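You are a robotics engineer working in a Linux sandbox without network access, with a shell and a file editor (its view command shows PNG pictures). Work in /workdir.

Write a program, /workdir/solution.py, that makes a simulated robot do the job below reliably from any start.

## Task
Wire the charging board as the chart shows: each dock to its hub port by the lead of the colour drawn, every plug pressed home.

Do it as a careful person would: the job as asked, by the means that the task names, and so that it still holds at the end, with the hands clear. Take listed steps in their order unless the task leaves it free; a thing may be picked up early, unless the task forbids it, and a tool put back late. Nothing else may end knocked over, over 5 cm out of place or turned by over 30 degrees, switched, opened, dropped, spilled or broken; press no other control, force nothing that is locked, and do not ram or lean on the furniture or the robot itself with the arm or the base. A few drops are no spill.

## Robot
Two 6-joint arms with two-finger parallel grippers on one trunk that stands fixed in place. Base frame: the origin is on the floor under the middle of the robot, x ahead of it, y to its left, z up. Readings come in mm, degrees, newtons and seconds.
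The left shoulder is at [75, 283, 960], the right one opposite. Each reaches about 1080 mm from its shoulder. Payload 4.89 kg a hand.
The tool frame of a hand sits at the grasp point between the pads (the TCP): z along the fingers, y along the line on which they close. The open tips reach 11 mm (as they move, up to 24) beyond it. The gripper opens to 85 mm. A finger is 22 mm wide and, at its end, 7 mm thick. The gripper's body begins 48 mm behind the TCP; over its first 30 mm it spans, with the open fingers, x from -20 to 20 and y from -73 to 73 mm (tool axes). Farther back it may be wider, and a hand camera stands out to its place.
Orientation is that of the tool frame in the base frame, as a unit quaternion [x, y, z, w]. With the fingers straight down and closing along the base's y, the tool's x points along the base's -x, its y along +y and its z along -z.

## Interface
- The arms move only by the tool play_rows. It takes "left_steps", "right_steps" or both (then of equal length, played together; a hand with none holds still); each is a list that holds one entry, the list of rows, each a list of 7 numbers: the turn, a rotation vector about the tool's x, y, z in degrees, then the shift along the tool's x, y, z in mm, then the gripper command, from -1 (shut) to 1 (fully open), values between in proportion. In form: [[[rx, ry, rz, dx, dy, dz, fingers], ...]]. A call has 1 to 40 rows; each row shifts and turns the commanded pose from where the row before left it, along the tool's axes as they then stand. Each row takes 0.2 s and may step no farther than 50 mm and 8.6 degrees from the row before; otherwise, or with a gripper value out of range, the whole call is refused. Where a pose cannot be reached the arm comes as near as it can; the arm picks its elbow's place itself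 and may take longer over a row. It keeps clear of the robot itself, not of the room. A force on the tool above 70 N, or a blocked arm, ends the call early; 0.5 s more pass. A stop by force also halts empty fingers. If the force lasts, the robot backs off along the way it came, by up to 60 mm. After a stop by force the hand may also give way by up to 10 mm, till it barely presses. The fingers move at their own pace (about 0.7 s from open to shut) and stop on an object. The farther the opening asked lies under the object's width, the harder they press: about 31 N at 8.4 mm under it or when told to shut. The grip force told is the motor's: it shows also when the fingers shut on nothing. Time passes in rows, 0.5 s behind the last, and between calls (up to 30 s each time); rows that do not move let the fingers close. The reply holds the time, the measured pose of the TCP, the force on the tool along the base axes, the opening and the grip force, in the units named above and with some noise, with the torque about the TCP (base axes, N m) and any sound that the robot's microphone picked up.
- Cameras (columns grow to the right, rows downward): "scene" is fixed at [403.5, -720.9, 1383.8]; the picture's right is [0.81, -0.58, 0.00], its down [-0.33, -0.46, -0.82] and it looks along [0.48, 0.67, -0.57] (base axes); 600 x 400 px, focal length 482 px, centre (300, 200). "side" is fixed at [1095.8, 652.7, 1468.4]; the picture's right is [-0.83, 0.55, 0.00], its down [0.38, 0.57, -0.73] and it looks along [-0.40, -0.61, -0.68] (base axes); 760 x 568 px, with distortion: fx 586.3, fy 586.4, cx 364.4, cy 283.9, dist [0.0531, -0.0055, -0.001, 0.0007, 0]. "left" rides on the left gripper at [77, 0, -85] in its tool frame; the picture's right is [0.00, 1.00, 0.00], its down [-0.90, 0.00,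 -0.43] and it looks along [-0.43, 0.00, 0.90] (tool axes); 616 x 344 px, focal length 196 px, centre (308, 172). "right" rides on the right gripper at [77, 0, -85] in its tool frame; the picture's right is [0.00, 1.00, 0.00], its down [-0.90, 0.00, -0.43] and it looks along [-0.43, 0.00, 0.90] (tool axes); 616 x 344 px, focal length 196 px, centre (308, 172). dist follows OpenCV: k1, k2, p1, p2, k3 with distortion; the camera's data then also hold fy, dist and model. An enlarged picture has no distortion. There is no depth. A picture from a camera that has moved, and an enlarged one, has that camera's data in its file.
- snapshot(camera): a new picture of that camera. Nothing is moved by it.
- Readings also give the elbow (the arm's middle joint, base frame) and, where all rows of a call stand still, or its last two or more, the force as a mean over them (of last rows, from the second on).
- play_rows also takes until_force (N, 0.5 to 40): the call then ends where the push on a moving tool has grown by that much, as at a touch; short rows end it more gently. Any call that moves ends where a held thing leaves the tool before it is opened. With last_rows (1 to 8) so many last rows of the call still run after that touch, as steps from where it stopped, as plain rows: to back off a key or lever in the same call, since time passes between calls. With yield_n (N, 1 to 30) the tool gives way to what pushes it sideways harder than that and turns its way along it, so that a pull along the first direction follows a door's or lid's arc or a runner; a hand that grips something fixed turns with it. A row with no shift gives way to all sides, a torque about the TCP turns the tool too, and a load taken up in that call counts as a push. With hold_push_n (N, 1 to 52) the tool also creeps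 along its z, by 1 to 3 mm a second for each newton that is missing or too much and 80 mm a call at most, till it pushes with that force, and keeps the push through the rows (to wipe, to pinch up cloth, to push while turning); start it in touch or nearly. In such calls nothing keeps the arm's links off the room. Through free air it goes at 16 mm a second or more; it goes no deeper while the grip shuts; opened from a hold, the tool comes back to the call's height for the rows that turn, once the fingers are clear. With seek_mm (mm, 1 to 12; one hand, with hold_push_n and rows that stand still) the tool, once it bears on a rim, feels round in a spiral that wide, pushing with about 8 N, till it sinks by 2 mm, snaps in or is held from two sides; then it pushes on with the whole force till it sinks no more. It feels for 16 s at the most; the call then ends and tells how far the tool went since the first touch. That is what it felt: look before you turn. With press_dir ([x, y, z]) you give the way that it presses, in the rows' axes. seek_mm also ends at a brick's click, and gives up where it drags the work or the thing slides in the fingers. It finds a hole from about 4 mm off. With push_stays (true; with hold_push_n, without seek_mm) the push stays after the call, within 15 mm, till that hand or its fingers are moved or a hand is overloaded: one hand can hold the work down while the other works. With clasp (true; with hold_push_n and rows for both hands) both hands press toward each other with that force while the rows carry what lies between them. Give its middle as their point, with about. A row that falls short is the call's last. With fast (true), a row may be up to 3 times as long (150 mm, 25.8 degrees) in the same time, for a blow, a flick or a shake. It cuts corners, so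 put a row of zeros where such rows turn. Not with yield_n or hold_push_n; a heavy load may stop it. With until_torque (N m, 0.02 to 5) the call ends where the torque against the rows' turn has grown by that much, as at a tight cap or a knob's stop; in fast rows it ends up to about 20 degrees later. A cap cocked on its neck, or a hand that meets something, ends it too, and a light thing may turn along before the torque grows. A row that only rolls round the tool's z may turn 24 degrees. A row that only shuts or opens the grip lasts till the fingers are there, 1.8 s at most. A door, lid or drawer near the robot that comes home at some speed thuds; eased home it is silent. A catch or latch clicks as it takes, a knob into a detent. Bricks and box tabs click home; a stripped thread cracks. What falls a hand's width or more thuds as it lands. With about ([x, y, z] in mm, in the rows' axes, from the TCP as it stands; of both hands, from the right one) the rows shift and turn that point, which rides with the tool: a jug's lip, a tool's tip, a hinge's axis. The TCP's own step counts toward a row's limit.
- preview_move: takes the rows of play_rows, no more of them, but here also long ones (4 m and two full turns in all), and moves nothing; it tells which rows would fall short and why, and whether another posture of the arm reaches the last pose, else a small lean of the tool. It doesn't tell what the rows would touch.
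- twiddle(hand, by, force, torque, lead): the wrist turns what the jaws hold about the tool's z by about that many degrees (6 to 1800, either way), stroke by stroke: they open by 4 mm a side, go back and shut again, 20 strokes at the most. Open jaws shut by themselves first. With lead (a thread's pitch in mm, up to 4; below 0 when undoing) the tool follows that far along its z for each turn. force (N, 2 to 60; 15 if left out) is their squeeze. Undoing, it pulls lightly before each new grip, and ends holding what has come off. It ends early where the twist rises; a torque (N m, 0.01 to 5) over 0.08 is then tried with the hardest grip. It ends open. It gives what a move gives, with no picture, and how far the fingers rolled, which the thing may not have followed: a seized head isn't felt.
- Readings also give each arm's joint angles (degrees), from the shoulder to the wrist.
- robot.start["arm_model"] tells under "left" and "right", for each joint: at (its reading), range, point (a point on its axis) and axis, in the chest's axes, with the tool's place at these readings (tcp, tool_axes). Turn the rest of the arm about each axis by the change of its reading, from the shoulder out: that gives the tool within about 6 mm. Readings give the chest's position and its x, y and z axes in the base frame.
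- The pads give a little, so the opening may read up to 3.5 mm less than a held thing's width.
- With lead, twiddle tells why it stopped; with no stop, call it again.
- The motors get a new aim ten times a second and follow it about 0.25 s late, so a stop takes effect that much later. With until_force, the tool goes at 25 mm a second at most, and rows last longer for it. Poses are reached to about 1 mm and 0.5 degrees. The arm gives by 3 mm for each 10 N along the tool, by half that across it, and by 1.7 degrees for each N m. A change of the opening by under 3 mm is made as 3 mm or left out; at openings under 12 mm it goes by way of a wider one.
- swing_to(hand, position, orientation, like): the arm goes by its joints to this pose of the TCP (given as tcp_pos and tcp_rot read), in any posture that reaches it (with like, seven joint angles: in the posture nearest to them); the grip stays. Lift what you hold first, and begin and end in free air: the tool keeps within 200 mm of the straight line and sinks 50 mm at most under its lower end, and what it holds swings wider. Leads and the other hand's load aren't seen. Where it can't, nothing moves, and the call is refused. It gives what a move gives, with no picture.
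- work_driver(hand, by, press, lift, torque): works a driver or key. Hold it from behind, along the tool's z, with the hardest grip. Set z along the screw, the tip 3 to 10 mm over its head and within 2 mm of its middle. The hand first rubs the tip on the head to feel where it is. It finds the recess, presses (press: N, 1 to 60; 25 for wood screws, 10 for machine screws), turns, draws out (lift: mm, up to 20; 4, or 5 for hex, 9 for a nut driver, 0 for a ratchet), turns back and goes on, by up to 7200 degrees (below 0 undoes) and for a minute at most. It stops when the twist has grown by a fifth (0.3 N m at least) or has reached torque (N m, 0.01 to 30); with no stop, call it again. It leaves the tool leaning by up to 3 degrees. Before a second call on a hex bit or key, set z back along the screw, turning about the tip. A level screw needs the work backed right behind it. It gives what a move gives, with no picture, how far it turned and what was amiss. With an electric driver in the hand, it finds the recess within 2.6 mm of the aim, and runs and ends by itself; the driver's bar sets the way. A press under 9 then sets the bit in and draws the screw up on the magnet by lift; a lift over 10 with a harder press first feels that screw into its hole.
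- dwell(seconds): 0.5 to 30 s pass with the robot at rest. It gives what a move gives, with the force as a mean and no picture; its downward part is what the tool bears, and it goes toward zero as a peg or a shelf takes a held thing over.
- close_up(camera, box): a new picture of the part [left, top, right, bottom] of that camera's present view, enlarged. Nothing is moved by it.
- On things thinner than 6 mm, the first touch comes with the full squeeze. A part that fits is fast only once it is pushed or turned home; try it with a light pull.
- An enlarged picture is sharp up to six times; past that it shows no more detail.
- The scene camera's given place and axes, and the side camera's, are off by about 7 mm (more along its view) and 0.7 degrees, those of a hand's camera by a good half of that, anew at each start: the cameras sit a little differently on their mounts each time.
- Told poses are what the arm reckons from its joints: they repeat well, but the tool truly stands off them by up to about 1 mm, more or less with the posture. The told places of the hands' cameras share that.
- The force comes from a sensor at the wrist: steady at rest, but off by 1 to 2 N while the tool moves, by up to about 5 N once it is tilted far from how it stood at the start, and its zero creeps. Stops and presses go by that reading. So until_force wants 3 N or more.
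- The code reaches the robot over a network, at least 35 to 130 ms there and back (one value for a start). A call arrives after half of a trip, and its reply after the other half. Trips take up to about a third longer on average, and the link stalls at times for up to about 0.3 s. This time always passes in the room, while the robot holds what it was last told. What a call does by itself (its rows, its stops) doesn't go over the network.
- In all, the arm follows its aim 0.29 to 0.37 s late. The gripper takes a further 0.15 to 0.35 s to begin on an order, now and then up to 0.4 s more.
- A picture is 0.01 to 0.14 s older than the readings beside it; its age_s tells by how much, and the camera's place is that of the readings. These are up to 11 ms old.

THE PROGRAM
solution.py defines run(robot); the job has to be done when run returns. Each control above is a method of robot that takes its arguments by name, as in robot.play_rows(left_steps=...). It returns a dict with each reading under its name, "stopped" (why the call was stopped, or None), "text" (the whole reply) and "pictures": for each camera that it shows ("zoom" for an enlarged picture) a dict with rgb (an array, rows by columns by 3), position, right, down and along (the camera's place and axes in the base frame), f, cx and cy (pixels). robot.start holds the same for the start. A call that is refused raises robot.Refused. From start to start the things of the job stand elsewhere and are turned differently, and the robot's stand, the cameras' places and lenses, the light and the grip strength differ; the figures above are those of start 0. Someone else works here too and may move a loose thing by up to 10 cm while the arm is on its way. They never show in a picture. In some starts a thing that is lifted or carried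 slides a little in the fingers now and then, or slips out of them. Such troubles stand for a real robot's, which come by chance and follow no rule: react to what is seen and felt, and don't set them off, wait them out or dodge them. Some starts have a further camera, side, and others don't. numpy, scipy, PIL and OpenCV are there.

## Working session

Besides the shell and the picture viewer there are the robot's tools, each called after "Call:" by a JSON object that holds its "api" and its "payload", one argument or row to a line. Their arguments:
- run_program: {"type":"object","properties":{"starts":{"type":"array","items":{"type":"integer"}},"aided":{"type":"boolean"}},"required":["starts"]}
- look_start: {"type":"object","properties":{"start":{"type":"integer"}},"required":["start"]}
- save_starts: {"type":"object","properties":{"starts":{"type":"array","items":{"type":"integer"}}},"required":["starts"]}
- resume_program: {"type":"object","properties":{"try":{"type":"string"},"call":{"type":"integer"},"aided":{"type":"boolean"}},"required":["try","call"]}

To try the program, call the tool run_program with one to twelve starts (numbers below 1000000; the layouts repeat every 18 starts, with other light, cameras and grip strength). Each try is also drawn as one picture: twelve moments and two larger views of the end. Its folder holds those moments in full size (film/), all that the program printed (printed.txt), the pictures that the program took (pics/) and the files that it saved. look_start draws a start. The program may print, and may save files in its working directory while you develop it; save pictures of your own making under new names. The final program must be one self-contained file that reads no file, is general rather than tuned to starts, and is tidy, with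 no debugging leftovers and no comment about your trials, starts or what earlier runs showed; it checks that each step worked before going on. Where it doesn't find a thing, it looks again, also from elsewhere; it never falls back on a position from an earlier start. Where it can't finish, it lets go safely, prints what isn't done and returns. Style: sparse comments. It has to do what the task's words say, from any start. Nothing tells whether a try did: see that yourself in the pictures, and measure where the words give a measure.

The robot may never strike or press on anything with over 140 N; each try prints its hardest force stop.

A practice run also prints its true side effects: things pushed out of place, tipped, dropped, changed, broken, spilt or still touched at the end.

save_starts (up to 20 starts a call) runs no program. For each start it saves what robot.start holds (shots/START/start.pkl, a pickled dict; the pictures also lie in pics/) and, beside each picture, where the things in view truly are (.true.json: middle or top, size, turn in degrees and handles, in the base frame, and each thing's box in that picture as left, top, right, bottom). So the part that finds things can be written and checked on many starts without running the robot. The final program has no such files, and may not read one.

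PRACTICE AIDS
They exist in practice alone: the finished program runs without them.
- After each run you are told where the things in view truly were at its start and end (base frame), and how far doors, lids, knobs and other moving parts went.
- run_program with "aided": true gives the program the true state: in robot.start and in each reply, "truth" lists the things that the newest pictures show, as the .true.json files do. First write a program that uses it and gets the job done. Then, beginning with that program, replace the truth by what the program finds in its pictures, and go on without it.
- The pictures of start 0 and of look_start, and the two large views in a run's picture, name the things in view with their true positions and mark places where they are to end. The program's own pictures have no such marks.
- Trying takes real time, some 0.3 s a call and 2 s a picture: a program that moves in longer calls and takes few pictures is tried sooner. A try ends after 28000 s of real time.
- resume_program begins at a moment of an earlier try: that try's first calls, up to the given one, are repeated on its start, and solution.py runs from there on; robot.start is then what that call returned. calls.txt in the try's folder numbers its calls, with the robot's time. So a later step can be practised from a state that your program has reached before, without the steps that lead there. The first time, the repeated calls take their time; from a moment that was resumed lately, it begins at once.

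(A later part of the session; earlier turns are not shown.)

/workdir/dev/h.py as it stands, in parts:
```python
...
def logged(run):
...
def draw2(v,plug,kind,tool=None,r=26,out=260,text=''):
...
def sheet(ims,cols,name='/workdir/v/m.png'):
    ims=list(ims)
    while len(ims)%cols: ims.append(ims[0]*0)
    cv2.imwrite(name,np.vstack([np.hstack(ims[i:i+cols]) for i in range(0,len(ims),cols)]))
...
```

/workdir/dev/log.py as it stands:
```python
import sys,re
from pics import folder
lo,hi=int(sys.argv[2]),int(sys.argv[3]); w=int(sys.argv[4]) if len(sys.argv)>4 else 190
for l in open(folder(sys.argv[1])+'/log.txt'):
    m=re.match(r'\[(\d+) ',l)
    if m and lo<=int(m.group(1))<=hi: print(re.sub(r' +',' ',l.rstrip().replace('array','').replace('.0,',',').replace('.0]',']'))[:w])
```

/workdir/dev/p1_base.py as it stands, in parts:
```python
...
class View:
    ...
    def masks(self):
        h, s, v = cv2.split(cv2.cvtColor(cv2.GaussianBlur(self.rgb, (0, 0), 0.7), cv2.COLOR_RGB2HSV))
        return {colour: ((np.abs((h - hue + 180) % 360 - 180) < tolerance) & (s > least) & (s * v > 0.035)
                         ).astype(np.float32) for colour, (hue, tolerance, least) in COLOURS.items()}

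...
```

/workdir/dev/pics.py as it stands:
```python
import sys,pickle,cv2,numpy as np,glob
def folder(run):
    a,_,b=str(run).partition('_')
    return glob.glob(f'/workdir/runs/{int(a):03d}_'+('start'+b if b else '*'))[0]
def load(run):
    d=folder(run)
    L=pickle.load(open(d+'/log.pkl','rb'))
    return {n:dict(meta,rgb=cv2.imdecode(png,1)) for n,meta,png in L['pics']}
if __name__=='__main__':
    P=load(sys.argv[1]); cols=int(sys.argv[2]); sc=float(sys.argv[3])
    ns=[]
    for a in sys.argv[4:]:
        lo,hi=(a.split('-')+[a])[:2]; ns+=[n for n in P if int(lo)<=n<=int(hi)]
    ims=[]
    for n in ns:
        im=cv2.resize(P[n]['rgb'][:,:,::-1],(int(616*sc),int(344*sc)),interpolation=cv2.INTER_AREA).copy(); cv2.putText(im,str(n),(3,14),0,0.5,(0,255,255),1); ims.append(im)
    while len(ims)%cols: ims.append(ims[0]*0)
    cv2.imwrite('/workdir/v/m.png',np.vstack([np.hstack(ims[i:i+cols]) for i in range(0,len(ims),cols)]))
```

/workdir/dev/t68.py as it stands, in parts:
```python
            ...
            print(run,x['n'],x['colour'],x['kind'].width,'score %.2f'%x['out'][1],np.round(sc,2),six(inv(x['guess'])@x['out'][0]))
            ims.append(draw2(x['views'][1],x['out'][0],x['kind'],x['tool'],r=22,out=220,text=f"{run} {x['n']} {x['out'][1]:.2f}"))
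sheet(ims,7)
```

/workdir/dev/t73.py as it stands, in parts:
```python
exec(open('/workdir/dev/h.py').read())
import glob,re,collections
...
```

```bash
cd /workdir; python dev/log.py 49_396 125 330 175 | grep -v "socket\|options" | cut -c1-175 | head -120
```

```text
[125 296s] ~ heard: snap
[125 296s] push 22 True nudge 0 tool [745.2 -10.8 813.4] err [1.41 1.67 0. ] F [-0.3, 0.2, 0.7] tip [ 1.46 0.23 -9.63]
[126 298s] push 24 True nudge 0 tool [745.5 -10.9 813.2] err [1.71 1.57 0. ] F [0.4, -0.1, 1.9] tip [ 1.93 0.33 -9.75]
[132 309s] survey [('red', ([ 665.18, -205.2 , 743.85])), ('green', ([665.4 , 176.36, 743.85])), ('purple', ([790.8 , 239.67, 743.85]))]
[132 309s] == pick_up green
[137 316s] find_plugs [(17, ([665.24, 176.92, 743.52]), -18, ([-0.05, -0.03]), 0.82, 1.0), (13, ([705.6 , 163.86, 744.24]), -11, ([0.03, 0.97]), 0.7, 1.0)] []
[137 316s] pick hub cost 40.0 slant 35 open 28.9 width 17 roll 0.00 tool [ 71.93 -52.35 0. ]
[139 323s] fit 1 green 17 moved [ 0.04 -0.05 -0. 0. -0.01 0.02] score 0.89 cov 1.00
[141 326s] push 4 True nudge [-0.29 -1.12 0. ] tool [670.6 193.1 763.3] err [0.47 1.25 0. ] F [1.8, 2.4, 1.7]
[142 327s] shut 17.2
[143 327s] fit 1 green 17 moved [ 0.05 -0.72 -0. 0. -0.01 0.03] score 0.87 cov 1.00
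[143 327s] left open 17.2 30.3 grip [-4.75 0.72 25.57] slant 35.4 over -4.2 fit 11
[145 335s] hoisted [118.87 187.73 377.21] [ 90.33 -54.11 -0.11]
[145 335s] == take_hanging left green
[150 350s] find_plugs [(13, ([708.26, -0.6 , 984.08]), -122, ([-1., 0.]), 0.81, 0.82)] []
[153 355s] fit 1 green 13 moved [ 0.03 -0.12 1.92 0.67 -0.18 -1.59] score 0.47 cov 0.82
[155 358s] shut 9.9
[156 358s] fit 1 green 8 moved [ 0.04 -0.34 1.6 -0. -0.01 0.09] score 0.67 cov 1.00
[156 358s] right open 9.9 30.6 grip [ 5.08 0.34 15.17] slant 35.8 over -0.4 fit 00
[156 358s] == let_hang right green
[158 361s] == take_hanging left green
[163 377s] find_plugs [(13, ([706.44, 0.05, 982.98]), -140, ([-1. , -0.05]), 0.69, 0.86)] []
[166 382s] fit 1 green 13 moved [ 0.01 -0.27 0.93 -0.23 -0.43 -0.6 ] score 0.61 cov 1.00
[168 385s] shut 11.3
[169 385s] fit 1 green 13 moved [ 0.02 0.71 4.63 -0.09 -0.37 2.1 ] score 0.68 cov 0.94
[169 385s] right open 11.3 30.6 grip [ 9.31 -0.71 17.79] slant 35.6 over -5.0 fit 00
[169 385s] == let_hang right green
[171 388s] == take_hanging left green
[176 402s] find_plugs [(13, ([706.78, -3.43, 982.88]), -123, ([-1. , 0.01]), 0.82, 0.82)] []
[179 407s] fit 1 green 13 moved [ 0.01 -0.34 0.85 1.13 -0.19 -1.18] score 0.44 cov 0.91
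[179 407s] !! setback the green plug is not where it was
[179 407s] == lay_down left green
[182 419s] push 4 False nudge 0 tool [702.1 296.8 766.8] err [-1.19 0.17 1.09] F [2.2, 1.8, 1.3] tip [-60.97 185.31 -36.41]
[184 422s] == pick_up green
[190 428s] find_plugs [(13, ([708.73, 496.95, 742.59]), -51, ([0.03, 0.95]), 0.84, 0.6)] []
[192 430s] find_plugs [(17, ([708.77, 496.79, 743.36]), 130, ([-0.02, 0.97]), 0.81, 0.7)] []
[194 433s] find_plugs [(13, ([708.66, 496.99, 744.54]), -46, ([-0. , 0.91]), 0.79, 1.0)] []
[194 433s] pick dock cost 34.4 slant 35 open 23.0 width 8 roll 0.41 tool [-136.48 -54.75 0. ]
[196 438s] fit 1 green 8 moved [-0.74 0.33 -0.01 -0.05 -0.02 0.13] score 0.89 cov 1.00
[198 441s] push 4 True nudge [ 2.58 -0.49 -0. ] tool [695.3 484. 763.1] err [-2.38 0.01 0. ] F [-2.9, -2.2, -1.4]
[199 442s] shut 11.3
[200 442s] fit 1 green 13 moved [-0.45 0.17 -0. 0. 0.01 -0.01] score 0.78 cov 0.97
[200 442s] left open 11.3 30.4 grip [-2.94 -0.17 24.65] slant 34.8 over -3.6 fit 00
[203 456s] hoisted [ 17.47 438.67 375.76] [ 100.59 -109.63 -0.32]
[203 456s] == take_hanging left green
[208 472s] find_plugs [(17, ([711.56, -10.21, 983.38]), -45, ([-0.96, 0.04]), 0.94, 1.0)] []
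[211 476s] fit 1 green 17 moved [ 0. -0.11 -0.8 0.7 0.04 0.18] score 1.00 cov 1.00
[213 480s] shut 17.2
[214 480s] fit 1 green 17 moved [-0.66 -0.56 -8.28 0.02 1.1 -0.24] score 0.99 cov 1.00
[214 480s] right open 17.2 30.8 grip [-1.72 0.56 25.44] slant 42.4 over -4.5 fit 11
[214 480s] == let_hang left green
[218 512s] == take_hanging right green
[223 525s] find_plugs [(13, ([ 718.33, 32.29, 1015.81]), 130, ([-0.95, 0.1 ]), 0.8, 0.62)] []
[226 530s] fit 1 green 8 moved [-0.1 0.03 -1.8 31.23 -2.18 -0.04] score 0.83 cov 1.00
[228 533s] shut 11.3
[229 533s] fit 1 green 13 moved [ 0.02 0.86 0.68 -0. -0. -0.12] score 0.59 cov 0.92
[229 533s] left open 11.3 30.4 grip [ 5.25 -0.86 17.06] slant 34.8 over -2.0 fit 00
[229 533s] == let_hang left green
[231 535s] == take_hanging right green
[236 549s] find_plugs [(13, ([ 732.02, 22.07, 1016.23]), 146, ([-0.95, -0.14]), 0.8, 0.62)] []
[239 553s] fit 1 green 8 moved [ 0.1 0.21 -1.05 19.07 -1.74 0.85] score 0.84 cov 1.00
[241 556s] shut 14.5
[242 556s] fit 1 green 13 moved [ 0.02 1.05 0.48 0. 0.01 -0.16] score 0.55 cov 1.00
[242 556s] left open 14.5 31.0 grip [ 4.51 -1.05 18.07] slant 34.9 over -2.4 fit 00
[242 556s] == let_hang left green
[244 558s] == take_hanging right green
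[249 572s] find_plugs [(13, ([ 724.42, 29.46, 1015.9 ]), 129, ([-0.95, 0.09]), 0.79, 0.5)] []
[252 576s] fit 1 green 8 moved [-0.04 -0.19 -2. 28.46 -0.16 -0.31] score 0.81 cov 1.00
[254 580s] shut 11.3
[255 580s] fit 1 green 13 moved [ 0.02 0.87 1.05 -0. -0.1 -0.08] score 0.62 cov 0.97
[255 580s] left open 11.3 30.3 grip [ 5.69 -0.87 17.24] slant 34.7 over -2.4 fit 00
[255 580s] == let_hang left green
[257 582s] == lay_down right green
[260 595s] push 4 False nudge 0 tool [ 822.5 -319.4 767.8] err [-0.51 -0.51 0.64] F [2, -0.2, -0.4] tip [ 59.56 -312.94 -35.09]
[262 598s] == pick_up green
[264 600s] == stir green
[266 600s] pinch [ 867.62 -344.71 763.85] [72. -0. 0.]
[268 609s] == pick_up green
[274 618s] find_plugs [(17, ([ 799.56, -296.85, 748.65]), 53, ([-0.02, 1. ]), 0.8, 1.0)] []
[274 618s] pick hub cost 159.4 slant 42 open 20.9 width 9 roll 0.00 tool [-82.37 -46.72 0. ]
[276 622s] fit 1 green 9 moved [ 0.04 -1.47 0. 0.11 -0.01 -0.6 ] score 0.55 cov 1.00
[278 626s] push 4 True nudge [ 1.08 0.96 -0. ] tool [ 803.6 -312.6 764.2] err [-0.53 -0.42 0. ] F [0.8, -0.6, 1.2]
[279 627s] shut 9.2
[280 627s] fit 1 green 9 moved [-0.91 -0.08 -0. 0. -0.14 -0. ] score 0.90 cov 1.00
[280 627s] right open 9.2 30.6 grip [-1.27 0.08 22.28] slant 42.1 over -2.5 fit 00
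[282 634s] hoisted [ 19.77 -346.24 375. ] [-100.11 -103.21 0.04]
[282 634s] == take_hanging right green
[287 651s] find_plugs [(13, ([709.43, 3.83, 988.56]), 132, ([-0.95, -0.18]), 0.8, 0.57)] []
[290 655s] fit 1 green 8 moved [ -0.08 -0.65 0.43 -23.9 -2.86 -0.75] score 0.88 cov 1.00
[292 658s] shut 14.5
[293 658s] fit 1 green 13 moved [ 0.04 0.58 1.47 -0. -0.13 -0.04] score 0.68 cov 1.00
[293 658s] left open 14.5 30.8 grip [ 2.91 -0.58 16.08] slant 35.0 over 0.1 fit 00
[293 658s] == let_hang right green
[297 691s] == take_hanging left green
[302 704s] find_plugs [(17, ([717.23, -19.83, 991.73]), -143, ([-0.99, 0.08]), 0.86, 0.92)] []
[305 710s] fit 1 green 17 moved [ 0.02 0.13 -0.24 -0.72 0.08 0.81] score 0.99 cov 1.00
[307 713s] shut 16.8
[308 713s] fit 1 green 17 moved [ 0.01 -0.13 0.33 -0. 0.06 0.04] score 0.85 cov 0.98
[308 713s] right open 16.8 31.0 grip [ 3.43 0.13 20.21] slant 35.1 over -4.5 fit 11
[308 713s] == let_hang left green
[312 745s] == take_hanging right green
[317 758s] find_plugs [(13, ([ 715.82, 10.83, 1012.53]), 139, ([-0.91, -0.2 ]), 0.82, 0.9)] []
[320 762s] fit 1 green 8 moved [ 0.01 0.5 -1.05 12.52 -2.3 0.98] score 0.87 cov 1.00
[322 765s] shut 9.9
[323 765s] fit 1 green 8 moved [-0.16 1.47 -3.2 -0.01 -1.61 0.09] score 0.81 cov 1.00
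[323 765s] left open 9.9 30.8 grip [ 1.37 -1.47 21.34] slant 36.5 over -3.1 fit 00
[323 765s] == let_hang left green
[325 768s] == lay_down right green
[328 780s] push 4 False nudge 0 tool [ 823. -321. 766.2] err [-0.43 -1.23 0.55] F [1.4, -1.1, 0.9] tip [ 59.6 -313.61 -26.89]
```

```bash
cd /workdir; cat > dev/t74.py <<'EOF'
exec(open('/workdir/dev/h.py').read())
ims=[]
for spec in sys.argv[1:]:
    run,ns=spec.split(':'); ns=[int(n) for n in ns.split(',')]
    for x in logged(run):
        if x['n'] in ns and len(x['views'])==1:
            v=x['views'][0]
            ims.append(draw2(v,x['out'][0],x['kind'],x['tool'],r=24,out=300,text=f"{run} {x['n']} {x['out'][1]:.2f}"))
            v2=View.__new__(View); vars(v2).update(vars(v)); v2.rgb=np.repeat(v.masks[x['colour']][...,None],3,2)*0.6
            ims.append(draw2(v2,x['out'][0],x['kind'],x['tool'],r=24,out=300))
sheet(ims,6)
EOF
python dev/t74.py 49_397:145,158 47_374:146,159 47_377:146,159 47_373:145 47_372:151 47_366:145
```

```text
(no output)
```

View /workdir/v/m.png

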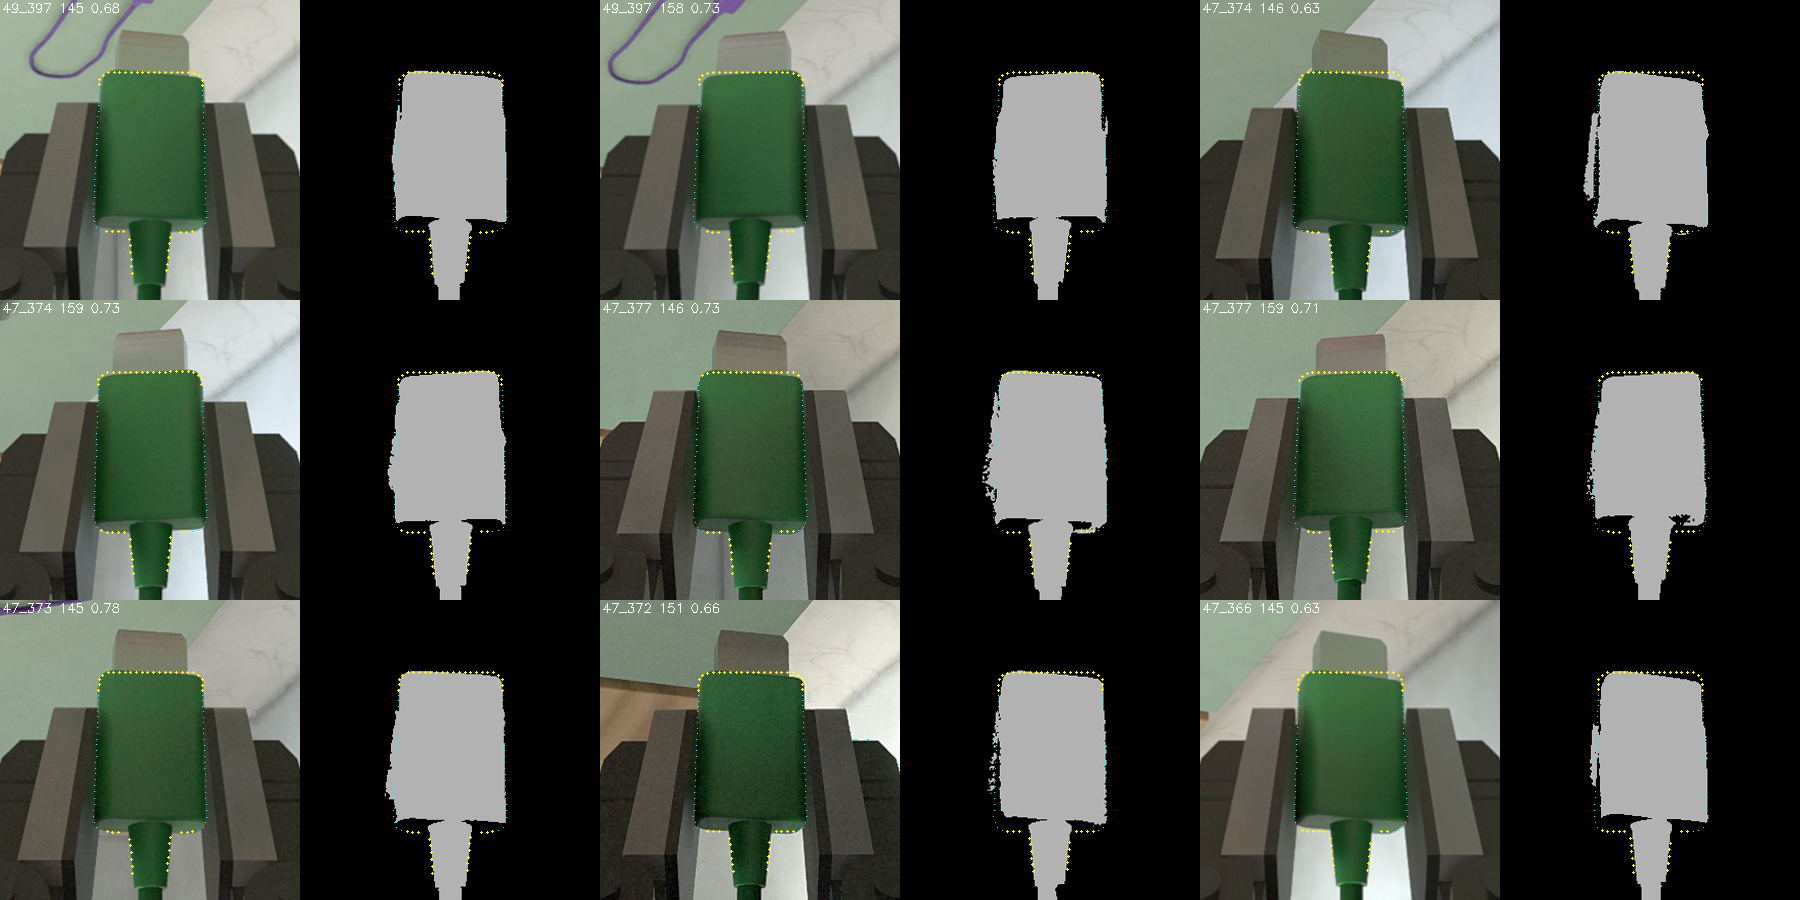

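```bash
cd /workdir && wc -l dev/p1_base.py dev/p2_cell.py dev/p3_job.py dev/p9_debug.py && cat dev/p1_base.py
```

```text
  511 dev/p1_base.py
  289 dev/p2_cell.py
  816 dev/p3_job.py
  145 dev/p9_debug.py
 1761 total
"""Wire the charging board as its chart shows.

One hand picks a plug off the table and lets the lead hang, the other takes the
hanging plug, and each hand presses its plug home. Millimetres and degrees.
Board frame: origin in the middle hub port, x toward the docks, z up.
Plug frame: origin in the middle of the body, x toward the tip, y across the width.
"""
import itertools
from collections import namedtuple
from functools import cached_property, lru_cache

import cv2
import numpy as np
from numpy.linalg import inv, norm
from scipy.optimize import least_squares
from scipy.spatial.transform import Rotation

X, Y, Z = np.eye(3)

Kind = namedtuple("Kind", "length width thick metal")
HUB_PLUG = Kind(24, 17, 9, 9)
FLAT_PLUG = Kind(22, 13, 8, 7)
ROUND_PLUG = Kind(24, 11, 10, 9)
CORD = Kind(0, 4.7, 4.7, 0)
RELIEF = 9
TIP = 24  # how far the nearly shut fingers reach past the tool frame

# hue, hue tolerance, least saturation
COLOURS = {"red": (2, 12, 0.5), "orange": (23, 8, 0.66), "green": (119, 37, 0.43),
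           "blue": (220, 16, 0.45), "purple": (289, 43, 0.31)}

PORTS = np.array([[0, 84 - 42 * i, 0] for i in range(5)], float)
DOCKS = np.array([[101, 160 - 80 * i, 0] for i in range(5)], float)
TABLE = -44.4
# table, board, hub, its lugs, docks, their fittings, chart ledge, chart:
# x from, x to, half width, top, slope of the near face
BLOCKS = np.array([[-900, 900, 2000, TABLE, 0], [-43, 205, 210, -32, 0], [-33, 26, 110, 0, 0],
                   [-11, 11, 129, -25, 0], [72, 189, 192, 0, 0], [128, 189, 192, 15, 0],
                   [290, 500, 124, -25, 0], [301, 500, 212, 225, 0.57]], float)
LEVELS = BLOCKS[:3, 3]

JOINT_RANGE = np.array([[-168, 168], [-93, 110], [8, 157], [-60, 255], [16, 145], [-172, 172]])


class Setback(Exception):
    """A step did not work out; the job goes on from what is then seen and felt."""


class NoWay(Setback):
    """No free path was found; nothing has moved."""


# ---------------------------------------------------------------- geometry

def unit(v):
    return np.asarray(v, float) / norm(v)


def pose(rot=None, at=(0, 0, 0)):
    out = np.eye(4)
    if rot is not None:
        out[:3, :3] = rot
    out[:3, 3] = at
    return out


def shift(by):
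    return pose(at=by)


def turn(axis, degrees):
    return pose(Rotation.from_rotvec(np.radians(degrees) * np.asarray(axis)).as_matrix())


def frame(x, y, at=(0, 0, 0)):
    x = unit(x)
    y = unit(y - x * np.dot(x, y))
    return pose(np.column_stack([x, y, np.cross(x, y)]), at)


def place(frame_, points):
    return np.asarray(points, float) @ frame_[:3, :3].T + frame_[:3, 3]


def rotvec(a, b):
    return np.degrees(Rotation.from_matrix(a[:3, :3].T @ b[:3, :3]).as_rotvec())


def twist(six):
    return pose(Rotation.from_rotvec(np.radians(six[3:])).as_matrix(), six[:3])


def leaning(yaw, lean, roll=0):
    """Fingers down, then leaning away from the robot, then turned about the vertical."""
    return turn(Z, yaw) @ turn(X, roll) @ turn(Y, 180 - lean)


def angles(tool):
    yaw, roll, pitch = Rotation.from_matrix((tool @ turn(Y, -180))[:3, :3]).as_euler("ZXY", degrees=True)
    return np.array([yaw, -pitch, roll])


def track(stations, counts, ease=1):
    """Poses through the stations, with yaw and lean changing evenly so that the wrist never winds up."""
    points = [[*station[:3, 3], *angles(station)] for station in stations]
    legs = [np.linspace(a, b, count + 1)[1:] for a, b, count in zip(points, points[1:], counts)]
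    rows = np.vstack([*points[:1] * (ease - 1), *legs, *points[-1:] * (ease - 1)])
    rows = [rows[i:i + ease].mean(0) for i in range(len(rows) - ease + 1)]
    return [shift(row[:3]) @ leaning(*row[3:]) for row in rows]


def rows_needed(a, b, step):
    yaw, lean, roll = np.abs(angles(a) - angles(b))
    return int(max(norm(a[:3, 3] - b[:3, 3]) / step, (np.hypot(yaw, lean) + roll) / 8)) + 1


# ---------------------------------------------------------------- pictures

class View:
    def __init__(self, picture, fix=np.eye(4), gains=1):
        self.rgb = picture["rgb"] * np.float32(gains) / np.float32(255)
        self.told = frame(picture["right"], np.asarray(picture["down"]), picture["position"])
        self.pose = self.told @ fix
        self.f = picture["f"]
        self.centre = np.array([picture["cx"], picture["cy"]]) - 0.5
        self.size = np.array(self.rgb.shape[1::-1])

    @property
    def eye(self):
        return self.pose[:3, 3]

    def project(self, points):
        local = (np.asarray(points) - self.eye) @ self.pose[:3, :3]
        return self.centre + self.f * local[..., :2] / np.maximum(local[..., 2:], 1)

    def sees(self, points, margin=0):
        pixels = self.project(points)
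        return np.all((pixels > margin) & (pixels < self.size - margin), axis=-1)

    def ray(self, pixels):
        flat = (np.asarray(pixels, float) - self.centre) / self.f
        return flat @ self.pose[:3, :2].T + self.pose[:3, 2]

    def on_level(self, pixels, z):
        ray = self.ray(pixels)
        return self.eye + ray * (z - self.eye[2]) / np.minimum(ray[..., 2:], -0.05)

    def scale(self, point):
        """Pixels per millimetre at the point."""
        return self.f / max((point - self.eye) @ self.pose[:3, 2], 1)

    @cached_property
    def masks(self):
        h, s, v = cv2.split(cv2.cvtColor(cv2.GaussianBlur(self.rgb, (0, 0), 0.7), cv2.COLOR_RGB2HSV))
        return {colour: ((np.abs((h - hue + 180) % 360 - 180) < tolerance) & (s > least) & (s * v > 0.035)
                         ).astype(np.float32) for colour, (hue, tolerance, least) in COLOURS.items()}

    @cached_property
    def clutter(self):
        return sum(self.masks.values())

    def heights(self, scale):
        """How high the leads stand at each pixel: a cord, or a plug where the colour is thicker."""
        disc = cv2.getStructuringElement(cv2.MORPH_ELLIPSE, (2 * round(3.5 * scale) + 1,) * 2)
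        return np.maximum(CORD.thick * self.clutter, 10 * cv2.morphologyEx(self.clutter, cv2.MORPH_OPEN, disc))

    def flat(self, image, plane, half, grain):
        """The image as it lies in the x-y plane of a frame; rows run along x."""
        return sample(image, self.project(place(plane, grid(half, grain))))


def grid(half, grain):
    xs, ys = (np.arange(-round(h / grain), round(h / grain) + 1) * grain for h in half)
    return np.stack(np.meshgrid(xs, ys, [0.0], indexing="ij"), -1)[:, :, 0]


def sample(image, pixels):
    return cv2.remap(image, pixels.astype(np.float32), None, cv2.INTER_LINEAR)


def box_distance(points, half):
    return (np.abs(points[..., :2]) - half).max(-1)


def port_face(points):
    return np.minimum(box_distance(points, (2.8, 6.3)), -box_distance(points, (11.6, 7.1)))


def match(image, pattern):
    """Normalised correlation; a faint chequer keeps blank areas from matching."""
    chequer = np.indices(image.shape).sum(0) % 2
    return cv2.matchTemplate(image + np.float32(0.02) * chequer.astype(np.float32), pattern, cv2.TM_CCOEFF_NORMED)


def socket_pattern(kind, grain):
    if kind == HUB_PLUG:
        bright = port_face(grid((14, 10), grain))
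    elif kind == FLAT_PLUG:
        bright = box_distance(grid((6, 6.5), grain), (1.9, 4.8))
    else:
        bright = norm(grid((6, 6), grain), axis=-1) - 3.2
    return cv2.GaussianBlur(np.clip(bright / grain + 0.5, 0, 1).astype(np.float32), (0, 0), 0.5 / grain)


def find_socket(view, board, at, kind, reach, grain=0.25):
    """Where the socket near `at` (board frame) appears, and how well it matches."""
    pattern = socket_pattern(kind, grain)
    half = (np.array(pattern.shape) - 1) / 2 * grain + reach
    image = view.flat(view.rgb.mean(2), board @ shift(at), half, grain)
    score = match(image, pattern)
    i, j = np.unravel_index(score.argmax(), score.shape)
    if not (0 < i < len(score) - 1 and 0 < j < len(score) - 1):
        return at, 0.0
    peak = [k + (a - c) / (2 * (a + c - 2 * b) - 1e-9)
            for k, (a, b, c) in ((i, score[i - 1:i + 2, j]), (j, score[i, j - 1:j + 2]))]
    return at + np.append((np.array(peak) - (len(score) - 1) / 2) * grain, 0), score[i, j]


def anchor(view, board, end, reach):
    """Correct the camera's place by where the socket appears; False if that doesn't show."""
    spot, score = find_socket(view, board, end.socket, end.kind, reach, 0.15)
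    if score > 0.8:
        view.pose = shift(board[:3, :3] @ (end.socket - spot)) @ view.pose
    return score > 0.8


def find_hub(view, centre, reach=230):
    """The board's rough pose from the row of hub ports, or None."""
    grain = 1.5
    points = grid((16, 100), grain)
    pattern = sum(np.clip(port_face(points - port) / grain + 0.5, 0, 1) for port in PORTS)
    pattern = cv2.GaussianBlur(pattern.astype(np.float32), (0, 0), 1)
    grey = view.rgb.min(2)
    best, board = 0.6, None
    for dz, yaw in itertools.product(range(-48, 49, 12), range(-21, 22, 3)):
        plane = shift(centre + dz * Z) @ turn(Z, yaw)
        score = match(view.flat(grey, plane, (16 + reach, 100 + reach), grain), pattern)
        if score.max() > best:
            best = score.max()
            peak = np.array(np.unravel_index(score.argmax(), score.shape)) - (np.array(score.shape) - 1) / 2
            board = plane @ shift(np.append(peak * grain, 0))
    return board


def white_balance(view, board):
    """Colour gains that make the faces of the hub ports white."""
    faces = np.vstack([view.flat(view.rgb, board @ shift(port), (12, 7), 1).reshape(-1, 3) for port in PORTS])
    white = np.median(faces[faces.mean(1) >= np.percentile(faces.mean(1), 75)], axis=0)
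    return np.clip(white.mean() / white * [1.015, 1, 0.98], 0.88, 1.12)


def sight_sockets(view, board, reach):
    """(socket index, kind, pixel) of each socket that shows clearly."""
    found = []
    for index, at in enumerate(np.vstack([PORTS, DOCKS])):
        if view.sees(place(board, at), 12):
            kinds = [HUB_PLUG] if index < len(PORTS) else [FLAT_PLUG, ROUND_PLUG]
            (spot, score), kind = max(((find_socket(view, board, at, k, reach), k) for k in kinds),
                                      key=lambda option: option[0][1])
            if score > 0.88:
                found.append((index, kind, view.project(place(board, spot))))
    return found


def adjust(sightings, board):
    """Board pose and camera mounting error that best explain (view, sockets) pairs; each view may wobble a little."""
    sockets = np.vstack([PORTS, DOCKS])
    play = np.repeat([60, 6] + [1.5, 0.5] * len(sightings), 3)

    def unpack(x):
        return board @ shift(x[:3]) @ turn(Z, x[3]), twist(x[4:10])

    def errors(x):
        trial, fix = unpack(x)
        out = [x[4:] / play]
        for (view, found), wobble in zip(sightings, x[10:].reshape(-1, 6)):
            view.pose = view.told @ fix @ twist(wobble)
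            for index, _, pixel in found:
                point = place(trial, sockets[index])
                out.append((view.project(point) - pixel) / view.scale(point))
        return np.concatenate(out)

    result = least_squares(errors, np.zeros(4 + len(play)), loss="soft_l1", f_scale=0.3)
    return *unpack(result.x), np.median(np.abs(errors(result.x)[len(play):]))


def icon_rows(drawings, size):
    """(height, places from the left) of each even row with one icon of every colour."""
    icons = []
    for drawn in drawings:
        solid = cv2.morphologyEx((drawn > 0.5).astype(np.uint8), cv2.MORPH_OPEN, np.ones((size, size), np.uint8))
        _, _, stats, centres = cv2.connectedComponentsWithStats(solid)
        icons.append(centres[1 + np.argsort(-stats[1:, 4])[:6]])
    for row in map(np.array, itertools.product(*icons)):
        gaps = np.diff(np.sort(row[:, 0]))
        if np.ptp(row[:, 1]) < 20 and gaps.min() > max(0.8 * gaps.max(), 25):
            yield row[:, 1].mean(), np.argsort(np.argsort(-row[:, 0])).tolist()


def read_chart(view, board):
    """{colour: (port index, dock index)} as drawn, or None if it can't be read."""
    plane = board @ shift([380, 0, 90]) @ turn(Y, -60)
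    drawings = [view.flat(mask, plane, (200, 300), 1) for mask in view.masks.values()]
    for size in (7, 6, 8):
        rows = sorted(icon_rows(drawings, size))
        if len(rows) == 2 and rows[1][0] - rows[0][0] > 60:
            return dict(zip(COLOURS, zip(rows[0][1], rows[1][1])))
    return None


# ---------------------------------------------------------------- plugs in pictures

@lru_cache(None)
def plug_parts(kind):
    """Corner points of the convex parts: body, strain relief, start of the cord."""
    radius = 2.5
    around = np.radians(np.arange(0, 360, 22.5) + 11.25)
    ring = np.column_stack([0 * around, np.cos(around), np.sin(around)])
    core = np.sign(ring) * [0, kind.width / 2 - radius, kind.thick / 2 - radius]
    body = [core + (radius - bevel) * ring + sign * (kind.length / 2 - 0.5 + bevel) * X
            for sign in (-1, 1) for bevel in (0, 0.5)]

    def cone(*rings):
        return np.vstack([r * ring - (kind.length / 2 + back) * X for back, r in rings])

    return np.vstack(body), cone((0, 3.35), (RELIEF, 2.35)), cone((RELIEF - 1, 2.35), (RELIEF + 4, 2.35))


def outline(view, plug, kind):
    """Points along the plug's coloured silhouette, with their outward normals in the picture."""
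    hulls = []
    for part in plug_parts(kind):
        points = place(plug, part)
        pixels = view.project(points)
        order = cv2.convexHull(pixels.astype(np.float32), returnPoints=False)[:, 0]
        edges = np.roll(pixels[order], -1, 0) - pixels[order]
        lengths = norm(edges, axis=1) + 1e-9
        hulls.append((points[order], pixels[order], edges[:, ::-1] * [1, -1] / lengths[:, None], lengths))
    scale = view.scale(plug[:3, 3])
    all_points, all_normals = [], []
    for index, (points, _, normals, lengths) in enumerate(hulls[:2]):
        ends = np.cumsum(lengths)
        along = np.linspace(0, ends[-1], (90, 30)[index], endpoint=False)
        edge = np.searchsorted(ends, along, side="right")
        share = (1 - (ends[edge] - along) / lengths[edge])[:, None]
        spots = points[edge] * (1 - share) + np.roll(points, -1, 0)[edge] * share
        keep = view.sees(spots, 2)
        for _, corners, sides, _ in hulls[:index] + hulls[index + 1:]:
            keep &= (view.project(spots) @ sides.T - (corners * sides).sum(1)).max(1) > 0.8 * scale
        all_points.append(spots[keep])
        all_normals.append(normals[edge][keep])
    return np.vstack(all_points), np.vstack(all_normals)


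def edge_offsets(view, colour, points, normals, reach, scale):
    """How far outward of each outline point the colour ends, in millimetres."""
    steps = np.linspace(-reach, reach, 21)
    pixels = view.project(points)[:, None] + normals[:, None] * (steps * scale)[:, None]
    return (2 * sample(view.masks[colour], pixels).mean(1) - 1) * reach


FREE = (30, 30, 30, 40, 40, 40)
COARSE = (4, 4, 4, 3, 3, 2, 2, 1.5, 1.5, 1, 1, 1)
FINE = (2, 1.5, 1, 1, 0.8, 0.8)
WIDE = (7, 7, 5, *COARSE, 0.8, 0.8)
SMALL_STEPS = [twist(0.1 * row) for row in np.eye(6)]


def clear_of_fingers(points, eye, tool, width):
    """Which points have no finger in front of them nor, mirroring their colour, right behind them."""
    sights = (eye - points) / norm(eye - points, axis=1)[:, None]
    x, y, z = place(inv(tool), points + sights * np.arange(-4, 30, 1.0)[:, None, None]).T
    out = np.abs(y) - width / 2
    return ~((np.abs(x) < 11.7) & (z < TIP + 0.5) & (out > -1.2) & (out < np.minimum(7.5 + TIP - z, 13))).any(1)


def fit_plug(views, colour, kind, guess, play=FREE, reaches=COARSE, tool=None, pivot=0):
    """The pose near `guess` that fits the silhouettes, and the share of outline that it explains.

    `play` tells how far it may shift and turn about a point `pivot` ahead of its middle.
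    """
    ahead, back = shift(pivot * X), shift(-pivot * X)
    plug, score = guess, 0.0
    play = np.append(play, 0.4)  # the last unknown is how far the colour bleeds
    for reach in reaches:
        moved = np.concatenate([(inv(guess @ ahead) @ plug @ ahead)[:3, 3], rotvec(guess, plug), [0]])
        rows, errors, shares = [np.diag(1 / play)], [-moved / play], []
        for view in views:
            points, normals = outline(view, plug, kind)
            scale = view.scale(plug[:3, 3])
            if len(points):
                inside = (view.project(points) - normals * scale)[None]
                keep = (sample(view.clutter, inside) - sample(view.masks[colour], inside))[0] < 0.5
                if tool is not None:
                    fingers = tool @ shift((inv(tool) @ plug)[1, 3] * Y)
                    keep &= clear_of_fingers(points, view.eye, fingers, kind.width)
                points, normals = points[keep], normals[keep]
            if len(points) < 8:
                return guess, 0.0
            local = place(inv(plug @ ahead), points)
            offsets = edge_offsets(view, colour, points, normals, reach, scale)
            start = view.project(points)
            slopes = [((view.project(place(plug @ ahead @ step, local)) - start) * normals).sum(1) / (0.1 * scale)
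                      for step in SMALL_STEPS]
            weights = (0.8 / reach) / np.hypot(1, 3 * offsets / reach) * (np.abs(offsets) < 0.97 * reach)
            rows.append(np.column_stack([*slopes, np.ones(len(points))]) * weights[:, None])
            errors.append(offsets * weights)
            misfit = np.abs(offsets - np.clip(np.median(offsets), -0.3, 0.3))
            shares.append(np.clip(1.25 - misfit / 0.5, 0, 1).sum() / max(len(points), 80 if tool is None else 15))
        step = np.linalg.lstsq(np.vstack(rows), np.concatenate(errors), rcond=None)[0]
        plug = plug @ ahead @ twist(step[:6]) @ back
        score = np.mean(shares) if tool is None else min(shares)
    return plug, score


def refit(views, colour, kind, guess, play, tool=None, pivot=0):
    """Fit near the guess, or farther off where that explains clearly more."""
    near = fit_plug(views, colour, kind, guess, play, WIDE, tool, pivot)
    if near[1] > 0.7:
        return near
    starts = [(guess, 4 * np.array(play))]
    if len(views) > 1:
        sight = unit(guess[:3, 3] - views[0].eye)
        starts += [(shift(depth * sight) @ guess, play) for depth in (-6, -3, 3, 6)]
    far = max((fit_plug(views, colour, kind, *start, WIDE, tool, pivot) for start in starts), key=lambda fit: fit[1])
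    return far if far[1] > near[1] + 0.15 else near


def coverage(view, colour, kind, plug):
    """The share of the plug's body that shows its colour, not counting what other leads hide."""
    pixels = view.project(place(plug, grid((kind.length / 2 - 1, kind.width / 2 - 1.5), 1)))
    own = sample(view.masks[colour], pixels)
    hidden = sample(view.clutter, pixels) - own
    return own.mean() / max(1 - hidden.mean(), 0.5)


def facing(views, colour, kind, plug):
    """Toward 1 where the colour goes on behind the body, toward -1 where it goes on in front."""
    ahead = np.outer(kind.length / 2 + np.arange(2, 7), X)
    return np.mean([sign * sample(view.masks[colour], view.project(place(plug, -sign * ahead))[None]).mean()
                    for view in views for sign in (1, -1)]) * 2


Blob = namedtuple("Blob", "pixel heading girth")


def thick_blobs(view, colour, scale):
    """Patches of the colour too thick to be cord; `scale` is one number or one for each pixel."""
    depth = (cv2.distanceTransform(view.masks[colour].astype(np.uint8), cv2.DIST_L2, 5) - 0.3) / scale
    count, labels = cv2.connectedComponents((depth > 3.0).astype(np.uint8))
    blobs = []
    for label in range(1, count):
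        rows, columns = np.nonzero(labels == label)
        girth = depth[rows, columns].max()
        if len(rows) > 5 and 3.6 < girth < 16:
            pixels = np.column_stack([columns, rows])
            middle = pixels.mean(0)
            blobs.append(Blob(middle, np.linalg.svd(pixels - middle, full_matrices=False)[2][0], girth))
    return sorted(blobs, key=lambda blob: -blob.girth)


def free_stretches(view, colour, centre):
    """Level frames along the cord, where it has room for a finger on either side."""
    stretches = []
    for yaw in range(0, 180, 12):
        plane = shift(centre) @ turn(Z, yaw)
        own, every = (view.flat(mask, plane, (140, 140), 1) for mask in (view.masks[colour], view.clutter))
        lone = cv2.boxFilter(every, -1, (41, 29), normalize=False) < 29 * (CORD.width + 1.5)
        straight = cv2.blur(own, (1, 23)) > 0.95
        stretches += [plane @ shift([i - 140, j - 140, 0]) for i, j in np.argwhere(lone & straight)[::15]]
    return stretches


def meet(sights):
    """The point nearest to the rays through (view, pixel) pairs, and by how much they miss it."""
    rays = [(view.eye, unit(view.ray(pixel))) for view, pixel in sights]
    across = [np.eye(3) - np.outer(ray, ray) for _, ray in rays]
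    point = np.linalg.solve(sum(across), sum(a @ eye for a, (eye, _) in zip(across, rays)))
    return point, max(norm(a @ (point - eye)) for a, (eye, _) in zip(across, rays))


def parallax(a, b, point):
    return np.degrees(np.arccos(np.clip(unit(a - point) @ unit(b - point), -1, 1)))


Seen = namedtuple("Seen", "kind pose score")


def find_plugs(views, colour, kinds, near, within):
    """Plugs of the colour that two views show near a point; no patch of colour counts twice."""
    found = []
    blobs = [thick_blobs(view, colour, view.scale(near))[:4] for view in views]
    for pair in itertools.product(*blobs):
        point, miss = meet([(view, blob.pixel) for view, blob in zip(views, pair)])
        if miss > 4 or norm(point - near) > within:
            continue
        planes = [unit(np.cross(view.ray(blob.pixel), view.pose[:3, :2] @ blob.heading))
                  for view, blob in zip(views, pair)]
        sight = unit(sum(unit(view.eye - point) for view in views))
        axis = np.linalg.svd(np.vstack(planes + [0.15 * sight]))[2][2]
        face = Z if abs(axis[2]) < 0.7 else sight
        fits = []
        for kind, sign, roll in itertools.product(kinds, (1, -1), (0, 60, 120)):
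            guess = frame(sign * axis, np.cross(face, sign * axis), point) @ turn(X, roll)
            fits.append(Seen(kind, *fit_plug(views, colour, kind, guess)))
        best = max(fits, key=lambda seen: seen.score + 0.1 * seen.pose[2, 2] ** 2
                   + 0.15 * facing(views, colour, seen.kind, seen.pose))
        best = Seen(best.kind, *fit_plug(views, colour, best.kind, best.pose, reaches=FINE))
        if best.score > 0.55 and facing(views, colour, best.kind, best.pose) > 0:
            found.append((best, set(map(id, pair))))
    return [seen for seen, pair in found if not any(rival.score > seen.score and pair & used for rival, used in found)]
```

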